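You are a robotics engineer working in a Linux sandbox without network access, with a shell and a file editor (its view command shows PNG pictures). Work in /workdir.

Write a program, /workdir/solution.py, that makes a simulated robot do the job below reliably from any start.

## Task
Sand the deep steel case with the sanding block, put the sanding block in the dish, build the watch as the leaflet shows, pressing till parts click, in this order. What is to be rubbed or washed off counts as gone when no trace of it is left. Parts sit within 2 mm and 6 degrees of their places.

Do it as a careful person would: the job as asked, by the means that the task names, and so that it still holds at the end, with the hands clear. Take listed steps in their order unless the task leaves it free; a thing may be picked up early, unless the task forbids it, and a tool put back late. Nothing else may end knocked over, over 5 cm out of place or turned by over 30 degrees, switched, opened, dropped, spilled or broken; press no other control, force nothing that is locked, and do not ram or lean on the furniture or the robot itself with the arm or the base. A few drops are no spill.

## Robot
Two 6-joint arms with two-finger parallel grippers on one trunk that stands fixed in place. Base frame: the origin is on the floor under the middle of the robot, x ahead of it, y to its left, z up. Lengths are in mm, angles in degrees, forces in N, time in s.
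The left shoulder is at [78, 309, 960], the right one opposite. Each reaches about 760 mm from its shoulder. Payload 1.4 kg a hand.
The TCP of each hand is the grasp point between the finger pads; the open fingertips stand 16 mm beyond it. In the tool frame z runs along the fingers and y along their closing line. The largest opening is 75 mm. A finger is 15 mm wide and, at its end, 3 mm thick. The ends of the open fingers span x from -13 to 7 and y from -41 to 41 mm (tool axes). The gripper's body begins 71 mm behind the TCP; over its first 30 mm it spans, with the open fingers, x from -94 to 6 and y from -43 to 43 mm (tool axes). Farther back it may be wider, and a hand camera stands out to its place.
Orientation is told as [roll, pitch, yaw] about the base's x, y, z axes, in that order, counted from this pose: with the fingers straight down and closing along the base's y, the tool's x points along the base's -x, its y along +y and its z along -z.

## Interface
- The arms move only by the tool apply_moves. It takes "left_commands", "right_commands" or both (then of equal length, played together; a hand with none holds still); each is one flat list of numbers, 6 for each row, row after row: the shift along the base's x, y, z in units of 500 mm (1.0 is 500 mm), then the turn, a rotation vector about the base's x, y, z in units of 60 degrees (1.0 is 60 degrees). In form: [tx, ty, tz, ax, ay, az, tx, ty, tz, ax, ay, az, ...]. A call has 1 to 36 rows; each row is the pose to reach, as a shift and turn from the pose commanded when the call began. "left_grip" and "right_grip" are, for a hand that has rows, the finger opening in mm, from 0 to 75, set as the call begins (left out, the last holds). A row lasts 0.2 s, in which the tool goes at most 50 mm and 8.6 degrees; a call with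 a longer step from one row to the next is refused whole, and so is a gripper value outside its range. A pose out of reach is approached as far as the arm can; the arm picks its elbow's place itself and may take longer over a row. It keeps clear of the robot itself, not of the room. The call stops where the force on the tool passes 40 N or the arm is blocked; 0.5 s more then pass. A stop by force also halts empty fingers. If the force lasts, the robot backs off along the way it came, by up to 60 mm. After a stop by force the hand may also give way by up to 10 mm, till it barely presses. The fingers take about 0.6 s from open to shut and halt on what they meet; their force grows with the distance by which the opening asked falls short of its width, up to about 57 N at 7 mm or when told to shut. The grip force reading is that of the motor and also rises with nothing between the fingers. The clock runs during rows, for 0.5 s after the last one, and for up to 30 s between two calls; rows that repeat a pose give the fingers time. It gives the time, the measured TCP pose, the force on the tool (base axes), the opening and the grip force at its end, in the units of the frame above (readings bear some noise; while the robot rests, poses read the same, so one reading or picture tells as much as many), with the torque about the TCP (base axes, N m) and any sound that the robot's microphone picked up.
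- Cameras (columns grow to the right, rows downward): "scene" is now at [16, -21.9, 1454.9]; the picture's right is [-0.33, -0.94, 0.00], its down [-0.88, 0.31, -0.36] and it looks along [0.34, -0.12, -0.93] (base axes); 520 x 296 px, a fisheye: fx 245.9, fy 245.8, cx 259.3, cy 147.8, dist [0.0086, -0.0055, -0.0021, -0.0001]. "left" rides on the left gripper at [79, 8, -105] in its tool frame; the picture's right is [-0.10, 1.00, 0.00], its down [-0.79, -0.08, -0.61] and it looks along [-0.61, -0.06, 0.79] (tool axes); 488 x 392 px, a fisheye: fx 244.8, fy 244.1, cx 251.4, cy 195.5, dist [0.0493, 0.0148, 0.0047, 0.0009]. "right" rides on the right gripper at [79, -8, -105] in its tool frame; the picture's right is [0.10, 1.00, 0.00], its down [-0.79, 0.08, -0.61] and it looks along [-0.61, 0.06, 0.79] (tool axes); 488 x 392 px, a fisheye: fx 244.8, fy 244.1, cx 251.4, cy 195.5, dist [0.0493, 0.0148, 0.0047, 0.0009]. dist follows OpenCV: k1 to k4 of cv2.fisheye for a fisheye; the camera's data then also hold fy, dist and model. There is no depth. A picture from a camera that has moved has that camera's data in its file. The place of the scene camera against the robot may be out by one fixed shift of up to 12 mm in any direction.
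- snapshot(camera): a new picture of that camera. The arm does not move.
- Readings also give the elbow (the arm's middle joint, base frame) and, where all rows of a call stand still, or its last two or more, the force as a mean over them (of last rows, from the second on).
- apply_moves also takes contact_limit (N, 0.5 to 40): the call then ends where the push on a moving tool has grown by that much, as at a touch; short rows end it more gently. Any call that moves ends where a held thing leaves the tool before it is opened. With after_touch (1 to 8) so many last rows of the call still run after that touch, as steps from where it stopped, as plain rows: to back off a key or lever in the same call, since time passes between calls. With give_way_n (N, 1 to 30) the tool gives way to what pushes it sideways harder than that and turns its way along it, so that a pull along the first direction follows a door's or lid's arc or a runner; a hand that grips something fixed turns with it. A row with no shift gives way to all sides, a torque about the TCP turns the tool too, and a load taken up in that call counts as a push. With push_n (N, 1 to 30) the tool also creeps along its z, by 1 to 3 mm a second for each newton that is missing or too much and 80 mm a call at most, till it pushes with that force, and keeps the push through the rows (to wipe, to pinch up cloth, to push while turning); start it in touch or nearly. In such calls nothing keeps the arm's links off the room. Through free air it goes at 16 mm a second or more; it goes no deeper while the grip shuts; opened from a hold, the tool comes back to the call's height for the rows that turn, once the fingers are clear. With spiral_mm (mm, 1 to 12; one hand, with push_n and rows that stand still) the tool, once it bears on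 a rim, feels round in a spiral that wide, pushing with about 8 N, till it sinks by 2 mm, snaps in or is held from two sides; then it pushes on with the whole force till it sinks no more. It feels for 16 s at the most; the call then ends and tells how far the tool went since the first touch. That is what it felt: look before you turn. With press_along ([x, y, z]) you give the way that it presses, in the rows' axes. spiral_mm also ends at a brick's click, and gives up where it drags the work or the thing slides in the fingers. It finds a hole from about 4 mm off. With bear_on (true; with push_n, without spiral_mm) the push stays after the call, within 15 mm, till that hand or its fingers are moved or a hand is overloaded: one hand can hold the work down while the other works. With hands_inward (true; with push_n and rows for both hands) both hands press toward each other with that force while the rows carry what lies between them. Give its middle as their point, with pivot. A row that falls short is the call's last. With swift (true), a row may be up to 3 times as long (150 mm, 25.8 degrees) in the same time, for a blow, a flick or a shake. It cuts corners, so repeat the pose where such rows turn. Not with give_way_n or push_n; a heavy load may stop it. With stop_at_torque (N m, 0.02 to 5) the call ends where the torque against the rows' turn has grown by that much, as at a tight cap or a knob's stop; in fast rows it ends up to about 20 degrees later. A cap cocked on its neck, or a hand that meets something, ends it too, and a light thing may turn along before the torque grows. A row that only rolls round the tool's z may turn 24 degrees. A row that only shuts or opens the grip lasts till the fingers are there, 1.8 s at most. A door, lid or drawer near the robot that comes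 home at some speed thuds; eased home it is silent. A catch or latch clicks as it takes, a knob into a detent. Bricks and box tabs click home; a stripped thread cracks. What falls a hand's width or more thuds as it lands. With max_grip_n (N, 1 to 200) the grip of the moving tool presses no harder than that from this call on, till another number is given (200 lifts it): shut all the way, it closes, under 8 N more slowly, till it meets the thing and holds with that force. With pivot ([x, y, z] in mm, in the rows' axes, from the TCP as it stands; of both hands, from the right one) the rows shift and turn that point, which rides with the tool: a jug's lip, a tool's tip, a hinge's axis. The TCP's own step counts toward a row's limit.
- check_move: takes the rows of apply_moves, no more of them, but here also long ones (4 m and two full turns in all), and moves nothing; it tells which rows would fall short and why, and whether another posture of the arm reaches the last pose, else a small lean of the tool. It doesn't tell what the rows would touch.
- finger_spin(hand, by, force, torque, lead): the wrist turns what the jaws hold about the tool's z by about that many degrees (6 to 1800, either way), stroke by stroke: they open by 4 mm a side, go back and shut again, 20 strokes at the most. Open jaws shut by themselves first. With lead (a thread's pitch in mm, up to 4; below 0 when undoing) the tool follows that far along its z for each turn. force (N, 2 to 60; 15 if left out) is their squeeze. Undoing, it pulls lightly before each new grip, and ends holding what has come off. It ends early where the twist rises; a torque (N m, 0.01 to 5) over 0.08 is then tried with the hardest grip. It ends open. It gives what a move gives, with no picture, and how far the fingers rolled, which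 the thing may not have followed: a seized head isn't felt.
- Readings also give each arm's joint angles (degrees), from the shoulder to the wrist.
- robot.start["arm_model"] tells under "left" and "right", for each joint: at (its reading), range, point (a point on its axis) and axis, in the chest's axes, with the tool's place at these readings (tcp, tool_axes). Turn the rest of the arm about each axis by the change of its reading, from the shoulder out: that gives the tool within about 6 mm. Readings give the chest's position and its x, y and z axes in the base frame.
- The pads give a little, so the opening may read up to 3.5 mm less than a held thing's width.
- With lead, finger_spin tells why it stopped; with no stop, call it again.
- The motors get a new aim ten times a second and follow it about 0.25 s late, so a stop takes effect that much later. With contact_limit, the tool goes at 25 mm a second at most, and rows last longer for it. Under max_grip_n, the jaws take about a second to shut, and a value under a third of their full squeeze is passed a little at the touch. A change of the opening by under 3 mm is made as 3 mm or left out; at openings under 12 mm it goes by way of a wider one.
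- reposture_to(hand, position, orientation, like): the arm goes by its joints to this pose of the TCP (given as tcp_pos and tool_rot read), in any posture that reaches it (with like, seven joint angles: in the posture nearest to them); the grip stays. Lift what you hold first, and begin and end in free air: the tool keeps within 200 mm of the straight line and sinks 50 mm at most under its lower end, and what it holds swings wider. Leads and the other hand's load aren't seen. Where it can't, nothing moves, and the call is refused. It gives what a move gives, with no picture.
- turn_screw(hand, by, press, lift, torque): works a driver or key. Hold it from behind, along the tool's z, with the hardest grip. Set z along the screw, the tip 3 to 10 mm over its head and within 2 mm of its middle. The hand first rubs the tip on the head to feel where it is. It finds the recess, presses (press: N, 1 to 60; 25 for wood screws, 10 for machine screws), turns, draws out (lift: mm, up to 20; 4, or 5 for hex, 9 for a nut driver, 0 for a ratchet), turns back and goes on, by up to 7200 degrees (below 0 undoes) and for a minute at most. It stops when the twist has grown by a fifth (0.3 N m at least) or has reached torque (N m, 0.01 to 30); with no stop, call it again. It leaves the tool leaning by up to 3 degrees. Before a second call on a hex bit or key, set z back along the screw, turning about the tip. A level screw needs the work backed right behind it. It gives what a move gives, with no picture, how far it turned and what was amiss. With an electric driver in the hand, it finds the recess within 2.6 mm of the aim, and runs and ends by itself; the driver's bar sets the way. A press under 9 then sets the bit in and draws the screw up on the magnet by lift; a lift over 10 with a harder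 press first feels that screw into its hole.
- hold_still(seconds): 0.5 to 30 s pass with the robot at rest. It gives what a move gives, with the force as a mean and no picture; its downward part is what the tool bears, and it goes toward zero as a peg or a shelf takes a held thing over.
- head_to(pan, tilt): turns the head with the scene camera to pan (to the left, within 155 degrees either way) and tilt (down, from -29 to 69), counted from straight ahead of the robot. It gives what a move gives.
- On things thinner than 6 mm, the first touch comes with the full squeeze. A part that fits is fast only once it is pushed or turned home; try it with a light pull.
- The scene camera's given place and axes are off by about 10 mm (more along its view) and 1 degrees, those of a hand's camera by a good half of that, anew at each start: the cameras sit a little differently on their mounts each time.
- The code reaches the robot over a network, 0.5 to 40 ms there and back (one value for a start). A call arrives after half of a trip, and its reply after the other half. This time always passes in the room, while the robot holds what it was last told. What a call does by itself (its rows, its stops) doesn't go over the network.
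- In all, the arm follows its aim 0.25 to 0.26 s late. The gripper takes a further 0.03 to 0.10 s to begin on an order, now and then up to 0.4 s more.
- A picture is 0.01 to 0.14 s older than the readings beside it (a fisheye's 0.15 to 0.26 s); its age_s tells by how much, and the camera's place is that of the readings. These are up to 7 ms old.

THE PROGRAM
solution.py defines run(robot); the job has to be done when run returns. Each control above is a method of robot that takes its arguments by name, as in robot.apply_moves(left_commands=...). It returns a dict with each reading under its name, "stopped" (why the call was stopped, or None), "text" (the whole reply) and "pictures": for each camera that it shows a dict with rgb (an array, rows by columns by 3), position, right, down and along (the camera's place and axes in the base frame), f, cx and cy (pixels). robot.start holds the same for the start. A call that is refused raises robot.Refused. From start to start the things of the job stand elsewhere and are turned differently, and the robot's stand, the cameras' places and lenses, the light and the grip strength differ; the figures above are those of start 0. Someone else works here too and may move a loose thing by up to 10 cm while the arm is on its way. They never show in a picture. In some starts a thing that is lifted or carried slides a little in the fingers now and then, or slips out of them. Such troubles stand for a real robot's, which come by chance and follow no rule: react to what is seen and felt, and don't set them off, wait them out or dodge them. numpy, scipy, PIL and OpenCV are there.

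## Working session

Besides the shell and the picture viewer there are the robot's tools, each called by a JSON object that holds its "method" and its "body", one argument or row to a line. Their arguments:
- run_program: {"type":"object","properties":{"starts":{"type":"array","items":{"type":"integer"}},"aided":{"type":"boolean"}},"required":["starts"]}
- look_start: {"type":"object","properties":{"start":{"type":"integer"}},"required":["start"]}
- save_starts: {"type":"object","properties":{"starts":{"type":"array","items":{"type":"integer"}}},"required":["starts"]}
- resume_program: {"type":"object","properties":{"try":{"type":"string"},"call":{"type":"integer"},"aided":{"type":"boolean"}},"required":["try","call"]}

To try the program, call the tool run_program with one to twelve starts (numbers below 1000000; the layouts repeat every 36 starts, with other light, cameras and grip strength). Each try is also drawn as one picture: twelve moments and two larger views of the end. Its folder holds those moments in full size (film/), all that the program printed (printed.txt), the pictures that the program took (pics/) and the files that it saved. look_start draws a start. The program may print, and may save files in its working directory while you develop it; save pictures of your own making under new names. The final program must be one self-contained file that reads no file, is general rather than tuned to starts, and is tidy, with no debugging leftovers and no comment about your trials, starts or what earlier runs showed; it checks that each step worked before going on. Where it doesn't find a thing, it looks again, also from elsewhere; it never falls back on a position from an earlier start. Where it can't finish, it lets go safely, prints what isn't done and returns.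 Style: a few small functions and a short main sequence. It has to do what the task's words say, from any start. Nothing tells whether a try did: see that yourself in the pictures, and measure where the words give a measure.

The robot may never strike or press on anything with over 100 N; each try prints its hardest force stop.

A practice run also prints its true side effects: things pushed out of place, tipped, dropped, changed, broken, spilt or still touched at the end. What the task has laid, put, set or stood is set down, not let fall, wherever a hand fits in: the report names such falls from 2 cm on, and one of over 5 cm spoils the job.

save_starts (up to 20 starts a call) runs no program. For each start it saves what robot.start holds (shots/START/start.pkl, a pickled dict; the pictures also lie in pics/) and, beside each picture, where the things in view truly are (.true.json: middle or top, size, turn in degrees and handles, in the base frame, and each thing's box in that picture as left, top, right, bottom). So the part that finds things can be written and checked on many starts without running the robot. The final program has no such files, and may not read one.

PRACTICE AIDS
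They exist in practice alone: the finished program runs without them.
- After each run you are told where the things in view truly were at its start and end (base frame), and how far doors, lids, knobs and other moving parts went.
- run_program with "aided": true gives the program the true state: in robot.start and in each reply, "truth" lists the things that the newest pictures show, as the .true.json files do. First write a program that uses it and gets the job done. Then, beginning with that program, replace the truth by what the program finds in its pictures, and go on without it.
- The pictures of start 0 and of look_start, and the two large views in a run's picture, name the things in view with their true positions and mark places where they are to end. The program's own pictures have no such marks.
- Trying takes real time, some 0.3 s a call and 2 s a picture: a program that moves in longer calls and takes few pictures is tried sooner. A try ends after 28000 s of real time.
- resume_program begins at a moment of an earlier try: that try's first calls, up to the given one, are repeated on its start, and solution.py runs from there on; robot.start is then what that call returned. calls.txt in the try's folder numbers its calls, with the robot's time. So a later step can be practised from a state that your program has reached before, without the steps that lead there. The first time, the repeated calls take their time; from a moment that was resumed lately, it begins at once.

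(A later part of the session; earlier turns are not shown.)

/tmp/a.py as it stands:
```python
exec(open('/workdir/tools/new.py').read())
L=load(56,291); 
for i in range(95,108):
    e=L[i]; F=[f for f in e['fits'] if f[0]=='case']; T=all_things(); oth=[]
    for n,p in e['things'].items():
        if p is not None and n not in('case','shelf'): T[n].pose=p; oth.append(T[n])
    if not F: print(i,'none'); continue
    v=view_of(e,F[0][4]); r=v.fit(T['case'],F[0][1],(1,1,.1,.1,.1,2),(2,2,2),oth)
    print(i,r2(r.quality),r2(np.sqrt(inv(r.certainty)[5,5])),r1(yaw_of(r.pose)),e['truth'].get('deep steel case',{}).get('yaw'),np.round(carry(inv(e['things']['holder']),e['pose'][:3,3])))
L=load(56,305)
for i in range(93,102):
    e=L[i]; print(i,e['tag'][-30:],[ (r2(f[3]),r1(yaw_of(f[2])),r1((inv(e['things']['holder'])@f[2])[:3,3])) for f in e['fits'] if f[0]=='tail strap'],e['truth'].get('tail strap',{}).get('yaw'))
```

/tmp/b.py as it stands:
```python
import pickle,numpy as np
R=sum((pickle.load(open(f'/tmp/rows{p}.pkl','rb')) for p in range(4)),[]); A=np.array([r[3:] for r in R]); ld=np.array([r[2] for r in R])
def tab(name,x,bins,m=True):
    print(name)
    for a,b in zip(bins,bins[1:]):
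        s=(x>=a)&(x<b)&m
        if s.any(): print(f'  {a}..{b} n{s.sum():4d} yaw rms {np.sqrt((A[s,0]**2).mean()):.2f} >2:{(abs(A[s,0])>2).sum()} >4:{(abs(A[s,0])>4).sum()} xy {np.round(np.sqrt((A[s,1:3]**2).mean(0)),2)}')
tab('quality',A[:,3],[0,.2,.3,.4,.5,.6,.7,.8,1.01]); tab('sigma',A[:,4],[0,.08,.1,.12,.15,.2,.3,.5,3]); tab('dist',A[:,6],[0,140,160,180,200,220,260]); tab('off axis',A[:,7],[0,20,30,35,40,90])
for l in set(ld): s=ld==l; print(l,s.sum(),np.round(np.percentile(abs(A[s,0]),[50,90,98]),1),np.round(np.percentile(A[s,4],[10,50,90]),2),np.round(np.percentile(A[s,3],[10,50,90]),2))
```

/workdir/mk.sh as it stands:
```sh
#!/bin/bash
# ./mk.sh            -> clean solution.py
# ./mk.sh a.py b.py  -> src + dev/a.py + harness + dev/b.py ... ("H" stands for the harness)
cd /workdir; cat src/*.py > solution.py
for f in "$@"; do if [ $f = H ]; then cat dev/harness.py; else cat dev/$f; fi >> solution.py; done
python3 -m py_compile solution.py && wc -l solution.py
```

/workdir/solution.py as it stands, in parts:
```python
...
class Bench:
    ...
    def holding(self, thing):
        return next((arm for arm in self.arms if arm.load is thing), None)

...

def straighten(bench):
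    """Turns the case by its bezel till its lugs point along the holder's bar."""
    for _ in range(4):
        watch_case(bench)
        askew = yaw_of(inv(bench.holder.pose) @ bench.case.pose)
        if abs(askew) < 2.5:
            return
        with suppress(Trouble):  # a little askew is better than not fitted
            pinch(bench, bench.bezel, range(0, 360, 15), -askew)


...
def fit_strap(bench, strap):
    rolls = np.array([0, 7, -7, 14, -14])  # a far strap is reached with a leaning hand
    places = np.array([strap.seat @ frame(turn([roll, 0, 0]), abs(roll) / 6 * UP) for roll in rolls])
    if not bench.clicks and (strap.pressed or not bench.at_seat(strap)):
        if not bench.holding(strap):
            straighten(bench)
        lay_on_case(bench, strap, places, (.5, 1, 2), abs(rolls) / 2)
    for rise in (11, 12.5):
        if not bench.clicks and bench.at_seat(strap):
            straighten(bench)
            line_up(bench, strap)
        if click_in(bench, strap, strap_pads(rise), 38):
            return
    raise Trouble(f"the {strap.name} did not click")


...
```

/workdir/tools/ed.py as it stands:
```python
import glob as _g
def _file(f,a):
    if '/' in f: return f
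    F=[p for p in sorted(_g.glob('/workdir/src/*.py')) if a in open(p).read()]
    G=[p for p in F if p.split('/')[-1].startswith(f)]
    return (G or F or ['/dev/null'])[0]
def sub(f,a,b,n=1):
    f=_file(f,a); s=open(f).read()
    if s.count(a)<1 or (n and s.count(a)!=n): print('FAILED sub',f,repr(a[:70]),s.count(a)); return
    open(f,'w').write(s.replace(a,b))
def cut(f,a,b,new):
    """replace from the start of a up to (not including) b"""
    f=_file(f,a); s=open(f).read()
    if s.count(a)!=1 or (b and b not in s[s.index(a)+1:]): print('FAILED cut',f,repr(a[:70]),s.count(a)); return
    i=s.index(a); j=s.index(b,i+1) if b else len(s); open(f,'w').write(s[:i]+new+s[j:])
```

```bash
cd /workdir && cat src/25_things.py && cat src/70_handle.py
```

```text
CASE_FOOT = 21.7  # how high the holder bears the case
FLOOR, RIM = 2.8, 11.3  # heights in the case
DISH_FLOOR = 4
HALF_TURN, FULL_TURN = range(0, 180, 6), range(0, 360, 6)


def side_grips(height, places, ways=((0, 0),)):
    """Grips across a long thing; each way is a shift along the closing line and a roll."""
    return [at(x, y, height) @ frame(turn([roll, 0, 0])) @ at(yaw=yaw)
            for x in places for y, roll in ways for yaw in (0, 180)]


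def mirrored(half):
    return np.array([(x, -y) for x, y in half] + [(x, y) for x, y in half[::-1] if y], float)


def make_holder():
    """The holder has the case's middle as its origin; x points to the crown and y to twelve o'clock."""
    return Thing("holder", [
        Prism(rect(-31.7, 31.7, -144.9, 105.1), .6, 5.4, PLATE, LIGHT, PLATE, gap=4),
        Prism(rect(-24.9, 24.9, -22.9, 22.9), 6.8, 21.3, YELLOW, LIGHT, YELLOW),
        Prism(rect(-5.4, 5.4, -138.1, 98.2), 6.8, 21.6, YELLOW, LIGHT, YELLOW, gap=3.5),
        *(Prism(disc(2.6, x, y, 8), 21.4, 28.5) for x in (-17.5, 17.5) for y in (-16.5, 16.5))],
        looks=[("yellow", rect(-2, 2, -130, -35)), ("yellow", rect(-2, 2, 35, 90))], around=[rect(-45, 18, -150, 110)],
        height=19, yaws=range(-45, 46, 3))


def make_shelf():
    """The robot's own plate, on which its arms stand."""
    shelf = Thing("shelf", [Prism(rect(-100, 160, -420, 420), 0, 130)])
    shelf.pose = at(z=TABLE)
    return shelf


def make_case():
    lugs = [rect(*sorted((10.9 * x, 13.6 * x)), *sorted((17 * y, 29.6 * y))) for x in (1, -1) for y in (1, -1)]
    marks = [prism_edges(lug, .5, 5.4, *colours, gap=1) for lug in lugs for colours in ((LUG, None, LUG), [EITHER] * 3)]
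    crown = Prism(rect(21, 26.5, -2.5, 2.5), 2, 7)
    return Thing("case", [Prism(disc(19, sides=12), 0, FLOOR), *tube(18.4, 20.8, RIM), crown,
                          *(Prism(lug, 1, 5.4) for lug in lugs)],
                 [prism_edges(disc(21.4), 2.4, 9.3, None, None, STEEL), *marks], span=(1.5, 1.5, 11))


def make_trays():
    board = Thing("parts board", [Prism(rect(-67.6, 67.6, -60, 60), 0, 7.6, WOOD, LIGHT, gap=3),
                                  *(Prism(disc(14, x, y, 16), 7.6, 17) for x in (-35, 35) for y in (-28, 28))],
                  looks=[("wood", rect(-62, 62, -54, 54))], around=[rect(-76, 76, -69, 69)], height=7, yaws=HALF_TURN)
    rest = Thing("strap rest", [Prism(rect(-59.7, 59.7, -44.7, 44.7), 0, 8.5, WOOD, LIGHT, gap=3),
                                *(Prism(rect(x - 3, x + 3, -38, 38), 8.5, 17) for x in (-34, 0, 34))],
                 looks=[("wood", rect(-54, 54, -39, 39))], around=[rect(-68, 68, -54, 54)], height=8, yaws=HALF_TURN)
    walls = [rect(-45, 45, y, y + 4) for y in (-40, 36)] + [rect(x, x + 4, -40, 40) for x in (-45, 41)]
    dish = Thing("dish", [Prism(rounded(44, 39, 17), 0, DISH_FLOOR), *(Prism(wall, DISH_FLOOR, 14) for wall in walls)],
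                 [prism_edges(rounded(44.8, 39.4, 17), 0, 15.4, CHINA)],
                 [("white", rounded(39, 34, 14))], [rounded(56, 51, 24)], 13, HALF_TURN)
    return board, rest, dish


def make_block():
    ends = [moved(flat_edges(rect(-20.7, -.4, -11.7, 11.7), 21.1, WOOD), at(yaw=yaw) @ frame(turn([0, 90, 0])))
            for yaw in (0, 180)]
    return Part("sanding block", [Prism(rect(-21.05, 21.05, -12.2, 12.2), 0, 21.9, PLATE)],
                [flat_edges(rect(-17.2, 17.2, -6.7, 6.7), 22.1, YELLOW, 1.5), *ends],
                [("yellow", rect(-14, 14, -4, 4)), ("dark", rect(-20, 20, -11, 11))], [rect(-23, 23, -13, 13)],
                22, HALF_TURN, width=24.5, grips=side_grips(7.5, [0]), margin=22, force=200)


def make_round_parts():
    def part(name, solids, marks, height, width, grip, seat, drop, **options):
        return Part(name, solids, marks, height=height, levels=(0, 17), span=(7, 7, 0), width=width, drop=drop,
                    grips=[at(z=grip, yaw=yaw) for yaw in range(0, 360, 15)], seat=at(z=seat), **options)

    hands = [line_edges(polar(3, angle), polar(length, angle), 6.8, LIGHT, 1)
             for length, angle in ((14, 30), (9.5, 145))]
    numerals = [line_edges(middle - (0, 1.9), middle + (0, 1.9), 6.35, LIGHT, 1.2)
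                for middle in (polar(12.8, 90 - 30 * hour) for hour in (1, 3, 4, 5, 6, 7, 8, 9))]
    ring_outlines = disc(18.65), disc(14.35)[::-1]
    ring_top = [flat_edges(outline, 4.1, WHITE) for outline in ring_outlines]
    ring_walls = [prism_edges(outline, .2, 4.2, EITHER, LIGHT, EITHER) for outline in ring_outlines]
    bezel_top = [prism_edges(disc(22.7), 0, 6.3, EITHER), flat_edges(disc(18.75)[::-1], 6.8, GOLD)]
    bezel_walls = [prism_edges(disc(22.9), 0, 5.8, EITHER, EITHER, EITHER),
                   prism_edges(disc(18.85)[::-1], 1.6, 6.7, EITHER, GOLD, EITHER)]
    return (part("movement ring", tube(15, 18.1, 4), ring_top, 4, 36.5, .2, FLOOR, 10, details=ring_walls),
            part("dial", [Prism(disc(18.05), 5.2, 6.35, BLUE, BLUE), Prism(disc(13, sides=16), 0, 5.2)],
                 hands + numerals, 6, 36, 2, FLOOR, 8.2,
                 looks=[("blue", disc(16, sides=16))], around=[disc(23.5, sides=16)]),
            part("glass", [Prism(disc(20.28), 1.4, 3.7, VEIL, None, VEIL)], [], 3, 39, .3, RIM, 4.7),
            part("bezel", tube(19.6, 22.4, 5.8), bezel_top, 6, 45.5, 1.5, RIM - .5, 5, details=bezel_walls))


def make_straps():
    """A strap has the end that goes between the lugs as its origin, and x along it."""
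    def strap(name, half, seam, marks, width, grips, side):
        length = half[-1][0]
        stitches = [line_edges((6, 8.8 * y), (seam[0], seam[1] * y), 3.8, LIGHT) for y in (1, -1)]
        looks = [("leather", rect(x - 12, x + 12, -4, 4)) for x in (length / 2, 16, length - 18)]
        around = [rect(-7, length + 7, -16, 16), rect(-12, -6, -6, 6), rect(length + 6, length + 12, -6, 6)]
        return Part(name, [Prism(mirrored(half), 0, 3.8, LEATHER, None, LEATHER, gap=2)], stitches + marks, looks,
                    around, 3, FULL_TURN, (0, 17), (12, 6, 6), width=width, grips=grips, force=9, sink=6,
                    seat=at(0, 24.4 * side, 0, 90 * side), drop=7, aside=7)

    buckle = [line_edges(start, end, 3.2, EITHER) for start, end in
              (((72, 11), (84, 11)), ((72, -11), (84, -11)), ((73, 0), (83, 0)), ((84.2, -11), (84.2, 11)))]
    tail = [(0, 10.75), (100.4, 10.25), (106.7, 7.9), (111.4, 5.1), (114, 0)]
    centred = [(0, roll) for roll in (0, 6, -6, 14, -14, 22, -22)]
    shifted = [(2.3, 0), (-2.3, 0)]  # the buckle's end is too wide for these
    return (strap("buckle strap", [(0, 10.8), (72.2, 10.1)], (56, 8.3), buckle, 21.5,
                  side_grips(1.5, range(6, 72, 8), centred) + side_grips(1.5, range(6, 50, 8), shifted), 1),
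            strap("tail strap", tail, (100, 8.15), [], 20, side_grips(1.5, range(10, 100, 12), [(0, 0), *shifted]), -1))


# ------------------------------------------------------------------ looking around

OVERVIEW = [(-110, 0, 235), (-85, 70, 235), (-85, -70, 235), (-165, 0, 215), (-130, 105, 215), (-130, -105, 215)]
CLOSE_UP = [(-45, 35, 165), (-45, -35, 165)]
ACROSS_LUGS = [(-85, 0, 135), (-110, 0, 120), (-80, 45, 135), (-80, -45, 135), (-60, 0, 150)]
INTO_CASE = [(x, y, 165) for x in (0, -30) for y in (75, -75)] + [(-65, 0, 165), (-90, 0, 155), (-115, 0, 145)]
SURVEY = {"left": [(40, 130), (-70, 190), (-150, 40)], "right": [(-150, -130), (-130, -300), (0, -220)]}


def look_at(bench, point, eyes=OVERVIEW, arms=None):
    """Takes a picture of a point with a hand's camera at one of these offsets from it, rather an early one."""
    camera = np.array([79, 0, -105])
    poses = np.array([frame(fingertips(yaw, lean)[:3, :3], np.add(point, eye)) @ at(*-camera)
                      for eye in eyes for yaw in range(-105, 106, 15) for lean in LEANS])
    x, y, z = ((inv(poses) @ [*point, 1])[:, :3] - camera).T
    astray = ((np.degrees(np.arctan2(-x, z)) - 14) / 6) ** 2 + (np.degrees(np.arctan2(y, z)) / 15) ** 2
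    order = np.linspace(0, len(eyes) / 2, len(poses))
    arm, index = cheapest(bench, poses, 75, astray + order, arms=arms or bench.loaded)
    bench.use(arm)
    arm.travel(poses[index], None if arm.load else 75)
    return bench.look(arm)


def find_holder(bench, arm):
    """Ties an arm's readings to the holder; gives the view that shows it."""
    middle = (450, 0, TABLE) if bench.holder.pose is None else bench.holder.middle
    for offset in ((0, 0, 0), (90, 0, 0), (20, 90, 0), (20, -90, 0)):
        view = look_at(bench, np.add(middle, offset), arms=[arm])
        if arm.tied:
            return view
    raise Trouble("the holder is not to be seen")


def survey(bench):
    """Looks over the table, with both arms unless one is loaded, and notes where the loose things lie."""
    views = []
    for arm in bench.loaded or bench.arms:
        if not arm.tied:
            views.append(find_holder(bench, arm))
        views += [look_at(bench, carry(bench.holder.pose, (x, y, 0)), arms=[arm]) for x, y in SURVEY[arm.side]]
    for thing in bench.loose:
        if not bench.holding(thing):
            bench.detect(views, thing)


def search(bench, thing, anew=False):
    """Looks for a thing around its last place, then all over the table."""
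    last = bench.holder.middle - (100, 0, 0) if thing.pose is None else thing.middle
    if anew:
        thing.pose = None
    for offset in islice(bench.glances, 5):
        view = look_at(bench, (*last[:2] + offset, TABLE))
        for tray in bench.trays:  # it may have been moved with the tray that it lies on
            if tray is not thing:
                bench.detect([view], tray)
        if bench.detect([view], thing):
            return
    thing.pose = None
    survey(bench)
    if thing.pose is None:
        raise Trouble(f"the {thing.name} is not to be seen")


# ------------------------------------------------------------------ handling

def persist(step, *arguments, tries=12):
    """Repeats a step that runs into trouble."""
    for _ in range(tries):
        try:
            return step(*arguments)
        except (Trouble, ValueError, cv2.error) as trouble:  # the last two: a picture gave nothing to go by
            print(trouble)
    raise Defeat(f"{tries} tries have failed")


def settle(bench, arm, goal, point, within, below=0.0, aside=0.0):
    """Brings a point of the tool to where goal() wants it, within so far along the holder's axes; gives the last view.

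    The way down is first tried out in free air, as it changes how the joints lie in their play.
    """
    def miss():
        return carry(arm.pose, point) - carry(goal(), point)

    def near():
        return norm(miss() @ bench.holder.pose[:3, :3] / within) < 1 + attempt / 6

    arm.arrive(at(*7 * UP + aside / 2) @ goal(), aside)
    bench.look(arm)
    bias = np.zeros(2)
    for attempt in range(10):
        arm.arrive(at(*-bias, -below) @ goal(), aside)
        bias = np.clip(bias + .4 * miss()[:2], -2, 2)
        if near() or attempt % 3 == 2:
            view = bench.look(arm)
            if near():
                return view
    arm.insist(False, goal(), "does not get to its place")


def hover(bench, thing, places, extra, then):
    """Brings the best hand over the thing and makes sure of where it lies; gives the arm and its hold."""
    watcher, searched = None, False
    for attempt in range(6):
        arm, hold, _ = route(bench, thing, places, extra, then)
        there = norm(turn_of(inv(arm.pose) @ thing.pose @ hold)) < 12 and apart(arm.pose, thing.pose @ hold) < 20
        if arm is not watcher or not there:
            bench.use(arm)
            arm.travel(thing.pose @ hold, thing.opening)
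        if arm is watcher and (there or attempt > 2):
            return arm, hold
        watcher = arm
        if not bench.detect([bench.look(arm)], thing) and not searched:
            search(bench, thing)
            watcher, searched = None, True
    raise Trouble(f"the {thing.name} does not stay where it was seen")


def start_over(bench, thing):
    """Finds a thing that could not be taken anew, and gives a strap more room."""
    search(bench, thing, anew=True)
    if thing in bench.straps:
        slide_clear(bench, thing)


def take(bench, thing, places, extra, then):
    """Grips and lifts a thing with a hold that serves for one of the places."""
    if thing.pose is None:
        search(bench, thing)
    try:
        arm, hold = hover(bench, thing, places, extra, then)
    except Trouble:
        start_over(bench, thing)
        raise
    view = settle(bench, arm, lambda: thing.pose @ hold, TIP, (1.8, 1.8, 1.1 + thing.sink / 3))
    if thing in view.things or thing not in bench.straps:  # a strap that a finger has tipped up would be flipped over
        arm.grip(0, thing.sink, max_grip_n=thing.force)
    if abs(arm.width - thing.width) > 3.5:
        arm.shunned.append(arm.pose)
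        if arm.width > 1.5:  # opened wider, the fingers might wedge themselves between two things
            arm.grip(min(arm.width + 8, thing.opening))
        start_over(bench, thing)
        raise Trouble(f"the fingers missed the {thing.name}")
    arm.load, arm.held = thing, inv(arm.pose) @ thing.pose
    arm.held[1, 3] -= carry(arm.held, thing.centre)[1]
    arm.rise(20, 6, thing.aside * thing.pose[:3, 0])
    bench.look(arm)


def land(bench, arm, base, place, within, below=0.0):
    """Lowers the load to a place on the base thing, aiming so far below it."""
    def goal():
        return base.pose @ place @ inv(arm.held)

    arm.travel(goal())
    if base not in bench.look(arm).things and base in bench.loose:
        search(bench, base)
        arm.travel(goal())
        bench.look(arm)
    settle(bench, arm, goal, arm.held[:3, 3], within, below, arm.load.aside * (base.pose @ place)[:3, 0])


def let_go(arm):
    thing, arm.load = arm.load, None
    thing.pose = arm.pose @ arm.held
    arm.grip(thing.opening - 1)
    arm.rise(8, 4)
    arm.rise(17)


def set_aside(bench, arm, spot):
    land(bench, arm, bench.holder, inv(bench.holder.pose) @ spot, 3.5, 4)
    let_go(arm)


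def fetch(bench, thing, base, places, extra=0.0, then=()):
    """Gets the thing into a hand that reaches one of the places on the base thing; gives the arm and the place."""
    for spare_reach in (3, 4, 7, 10):
        if not bench.holding(thing):
            take(bench, thing, at(x=spare_reach) @ base.pose @ places, extra, then)
        arm, _, goal = route(bench, thing, base.pose @ places, extra)
        if isinstance(goal, int):
            return arm, places[goal]
        set_aside(bench, arm, goal)
    raise Trouble(f"no hand gets the {thing.name} to the {base.name}")


def lay_down(bench, thing):
    """Lays a thing on a free spot of the table."""
    arm, place = fetch(bench, thing, bench.holder, inv(bench.holder.pose) @ free_spots(bench, thing))
    set_aside(bench, arm, bench.holder.pose @ place)


def reach(bench, part, place, pads, opening, within, below=0.0):
    """Brings empty fingertips to one of these frames on a part that lies at this place; gives the arm."""
    poses = np.array([place @ pad @ fingertips(0, lean) for pad in pads for lean in LEANS])
    arm, index = cheapest(bench, poses, opening, np.repeat([tilt_of(pad) / 3 for pad in pads], len(LEANS)), part)
    bench.use(arm)
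    arm.travel(poses[index], opening)
    bench.look(arm)
    settle(bench, arm, lambda: poses[index], TIP, within, below)
    return arm


def reach_seat(bench, part, *how):
    return reach(bench, part, bench.case.pose @ part.seat, *how)


def slide_clear(bench, strap):
    """Draws a strap that lies low beside something into the open, with the fingertips on its back."""
    shift = way_out(bench, strap)
    on_tray = any(tray.covers(strap.middle[None]) for tray in bench.trays if tray.pose is not None)
    if on_tray or strap.middle[2] > TABLE + 13 or not shift.any():
        return
    arm = reach(bench, strap, at(*strap.middle), turns(at(z=2), 15), 4, (2.5, 2.5, 3), -1)
    for _ in range(4):
        arm.play([arm.straining(arm.angles, -4 * UP, TIP)] * 2, 6)
    start, length = carry(arm.pose, TIP), norm(shift)
    aim = arm.straining(arm.angles, shift / length - 4 * UP, TIP)
    for share in np.arange(0, length + 20, 5) / length:
        if not arm.play([at(*share * shift) @ aim] * 2, 6) or norm(carry(arm.pose, TIP) - start) > length - 2:
            break
    arm.play([arm.read])
    arm.rise(25, 6)
    search(bench, strap)


def press(bench, part, pads, opening):
    """Presses a part into its seat, harder and harder; an arm keeps up the hardest push for a moment only."""
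    arm = reach_seat(bench, part, pads, opening, (1.8, 1.8, 3.5), -.8)
    seat = bench.case.pose @ part.seat
    touch, point, part.pressed = arm.aim, carry(inv(arm.pose), seat[:3, 3]), True
    for force, step, give in ((5, 8, 3.3), (11, 8, 6), (18, 12, 6.5), (26, 20, 6.5), (38, 135, np.inf)):
        swift = step > 50
        free = arm.play([arm.straining(arm.angles, -force * UP, point, np.inf if swift else 60)] * 2, step, swift=swift)
        if bench.clicks or not free:
            break
        if carry(inv(seat) @ arm.pose, TIP_CORNERS)[:, 2].min() < pads[0][2, 3] - give:  # the fingers have met nothing
            part.pose = None
            break
    if free:
        arm.play([touch], 15)
    arm.rise(25)


def twist(bench, arm, angle):
    """Turns the hand round the case's axis."""
    axis = arm.aim @ inv(arm.pose) @ bench.case.pose
    arm.play([axis @ at(yaw=share * angle) @ inv(axis) @ arm.aim for share in (.25, .5, .75, 1, 1)])


def pinch(bench, part, yaws, angle=0.0):
    """Closes the fingers lightly round the top of the case, which centres the part on it, and turns it by an angle."""
    arm = reach_seat(bench, part, [at(z=-.5, yaw=yaw) for yaw in yaws], 56, (1.4, 1.4, 2))
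    for opening in (52, 48.5, 45, 41.5):  # a glass that is squeezed by its edge would spring away
        arm.grip(opening, max_grip_n=8)
    if angle:
        arm.rise(-2)
        twist(bench, arm, angle)
    arm.grip(56)
    arm.rise(25)


def sweep(bench, part, yaws):
    """Closes the fingers just over the rim of the case, which pushes in a part that hangs there."""
    arm = reach_seat(bench, part, [at(z=RIM - FLOOR, yaw=yaw) for yaw in yaws], 52, (1.2, 1.2, 1.2))
    for _ in range(4):
        arm.grip(34, max_grip_n=8)
        too_low = arm.width > 38
        arm.grip(52)
        if not too_low:
            break
        arm.rise(1)
    arm.rise(25)


def align(bench, strap):
    """Nearly closes the fingers round the far part of a strap, which swings it into line with the lugs."""
    pads = [at(share * strap.centre[0], 0, 2) @ frame(turn([roll, 0, 0])) @ at(z=-2.5 - abs(roll) / 5, yaw=yaw)
            for share in (1.3, 1.6) for roll in (0, 9, -9, 18, -18) for yaw in (0, 180)]
    arm = reach_seat(bench, strap, pads, 40, (.7, 3, 1.8))
    arm.grip(22, max_grip_n=8)
    arm.grip(34)
    arm.rise(25)


def spin_dial(bench, angle):
    """Turns the dial in the case with the fingertips on its face."""
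    arm = reach_seat(bench, bench.dial, turns(at(z=6.4)), 24, (1.5, 1.5, 1.6), -1)
    for force in (6, 6, 6, 3):  # the wrist gives a little each time, till both fingers bear
        arm.play([arm.straining(arm.angles, -force * UP, TIP)] * 2, 6)
    twist(bench, arm, angle)
    arm.play([arm.read])
    arm.rise(25, 6)
```

```bash
cd /workdir && ls runs/*/log.txt | sed 's/_start.*//' | sort | uniq -c | tail -22 | tr '\n' ' '; for f in runs/0{58,59,60,62,63,64,65,66,67,68,69,73,74,75}_start*/log.txt; do [ -f $f ] && awk -v f=$f '/> straighten/{s=1; printf "\n%s:", substr(f,6,12)} s&&/  case \(/{match($0,/ y-?[0-9.]+ t/); a=substr($0,RSTART+2,RLENGTH-4); match($0,/E\[.*d\]/); n=split(substr($0,RSTART,RLENGTH),b," "); printf " %s(e%s)", a, b[n]} s&&/> pinch/{printf " P"} /> (lay_on_case|line_up|click_in|finish)/{s=0}' $f; done | grep P | head -70
```

```text
      4 runs/037       2 runs/038       3 runs/039       4 runs/040       4 runs/041       6 runs/042       1 runs/051       6 runs/052       1 runs/053       6 runs/055       6 runs/056       6 runs/057       4 runs/058       6 runs/059       1 runs/060       4 runs/062       6 runs/068       6 runs/069       6 runs/073       5 runs/074      11 runs/075       8 runs/078 058_start305: -3.1(e-0.1d]) P -0.2(e-0.2d])
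058_start305: -2.7(e0.3d]) P -1.2(e-0.2d])
059_start291: -6.8(e0.2d]) P 0.5(e0.5d])
059_start291: -4.8(e0.2d]) P -0.1(e-0.1d]) -0.1(e-0.1d])
059_start292: 5.1(e0.1d]) P -0.2(e-0.2d])
059_start305: -3.1(e-0.1d]) P -0.1(e-0.1d])
059_start305: -3.4(e-0.4d]) P -0.4(e-0.4d]) -0.3(e-0.3d])
059_start307: 7.1(e0.1d]) P 0.3(e-0.7d])
059_start307: 6.1(e0.1d]) P -0.3(e-0.3d])
059_start310: -3.9(e0.1d]) P -0.5(e-0.5d])
059_start318: -7.1(e-0.1d]) P -0.5(e-0.5d])
060_start310: -7.8(e0.2d]) P -0.6(e-0.6d])
062_start324: 2.6(e-0.4d]) P -0.2(e-0.2d])
062_start327: -7.1(e-0.1d]) P -0.3(e-0.3d])
062_start330: -3.7(e0.3d]) P -0.8(e0.2d])
062_start333: 6.1(e0.1d]) P 0.3(e0.3d])
068_start305: -2.9(e0.1d]) P -0.0(e-0.0d])
068_start315: 3.4(e0.4d]) P 2.3(e0.3d]) 1.2(e-0.8d])
069_start310: -4.6(e-0.6d]) P -0.4(e-0.4d])
069_start315: -4.5(e-0.5d]) P -0.1(e-0.1d])
069_start315: -7.4(e-0.4d]) P -1.2(e-0.2d])
069_start328: -5.3(e0.7d]) P -0.5(e0.5d])
073_start348: -5.0(e0.0d]) P 0.3(e0.3d])
```

```bash
cd /workdir && python3 - <<'E'
exec(open('tools/ed.py').read())
sub('80','def straighten(bench):','def straighten(bench, within=2.5):')
sub('80','if abs(askew) < 2.5:','if abs(askew) < within:')
sub('80','''        if not bench.holding(strap):
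            straighten(bench)
''','''        if not bench.holding(strap):
            straighten(bench, 1.2)  # a loose strap has only the narrow bar to lie on
''')
E
./mk.sh && awk 'length>120' solution.py; diff /tmp/clean_076.py solution.py; cp solution.py /tmp/clean_079.py; rm -rf /tmp/src_079; cp -r src /tmp/src_079; python3 -m pyflakes solution.py 2>/dev/null | head
```

```text
1797 solution.py
1459c1459,1460
<     start, length = arm.pose, norm(shift)
---
>     start, length = carry(arm.pose, TIP), norm(shift)
>     aim = arm.straining(arm.angles, shift / length - 4 * UP, TIP)
1461,1462c1462
<         aim = arm.straining(arm.joints(at(*share * shift) @ start), shift / length - 4 * UP, TIP)
<         if not arm.play([aim] * 2, 6) or norm(carry(arm.pose, TIP) - carry(start, TIP)) > length - 2:
---
>         if not arm.play([at(*share * shift) @ aim] * 2, 6) or norm(carry(arm.pose, TIP) - start) > length - 2:
1576,1577c1576
<         pose = spot @ at(reach * side) @ inv(arm.held)
<         return arm.straining(arm.joints(pose), push, carry(arm.held, (-reach * side, 0, 0)), most=60)
---
>         return arm.straining(ends[side], push, carry(arm.held, (-reach * side, 0, 0)), most=60)
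1581a1581,1582
>     ends = {side: arm.joints(spot @ at(reach * side) @ inv(arm.held)) for side in (1, -1)}
>     on_rim = on_rim and min(map(arm.chain.room, ends.values())) > 0
1591c1592
<     arm.insist(on_rim, arm.pose, "lost its way on the rim")
---
>     arm.insist(on_rim, arm.pose, "can't keep the block on the rim")
1716c1717
< def straighten(bench):
---
> def straighten(bench, within=2.5):
1721c1722
<         if abs(askew) < 2.5:
---
>         if abs(askew) < within:
1749c1750
<             straighten(bench)
---
>             straighten(bench, 1.2)  # a loose strap has only the narrow bar to lie on
```

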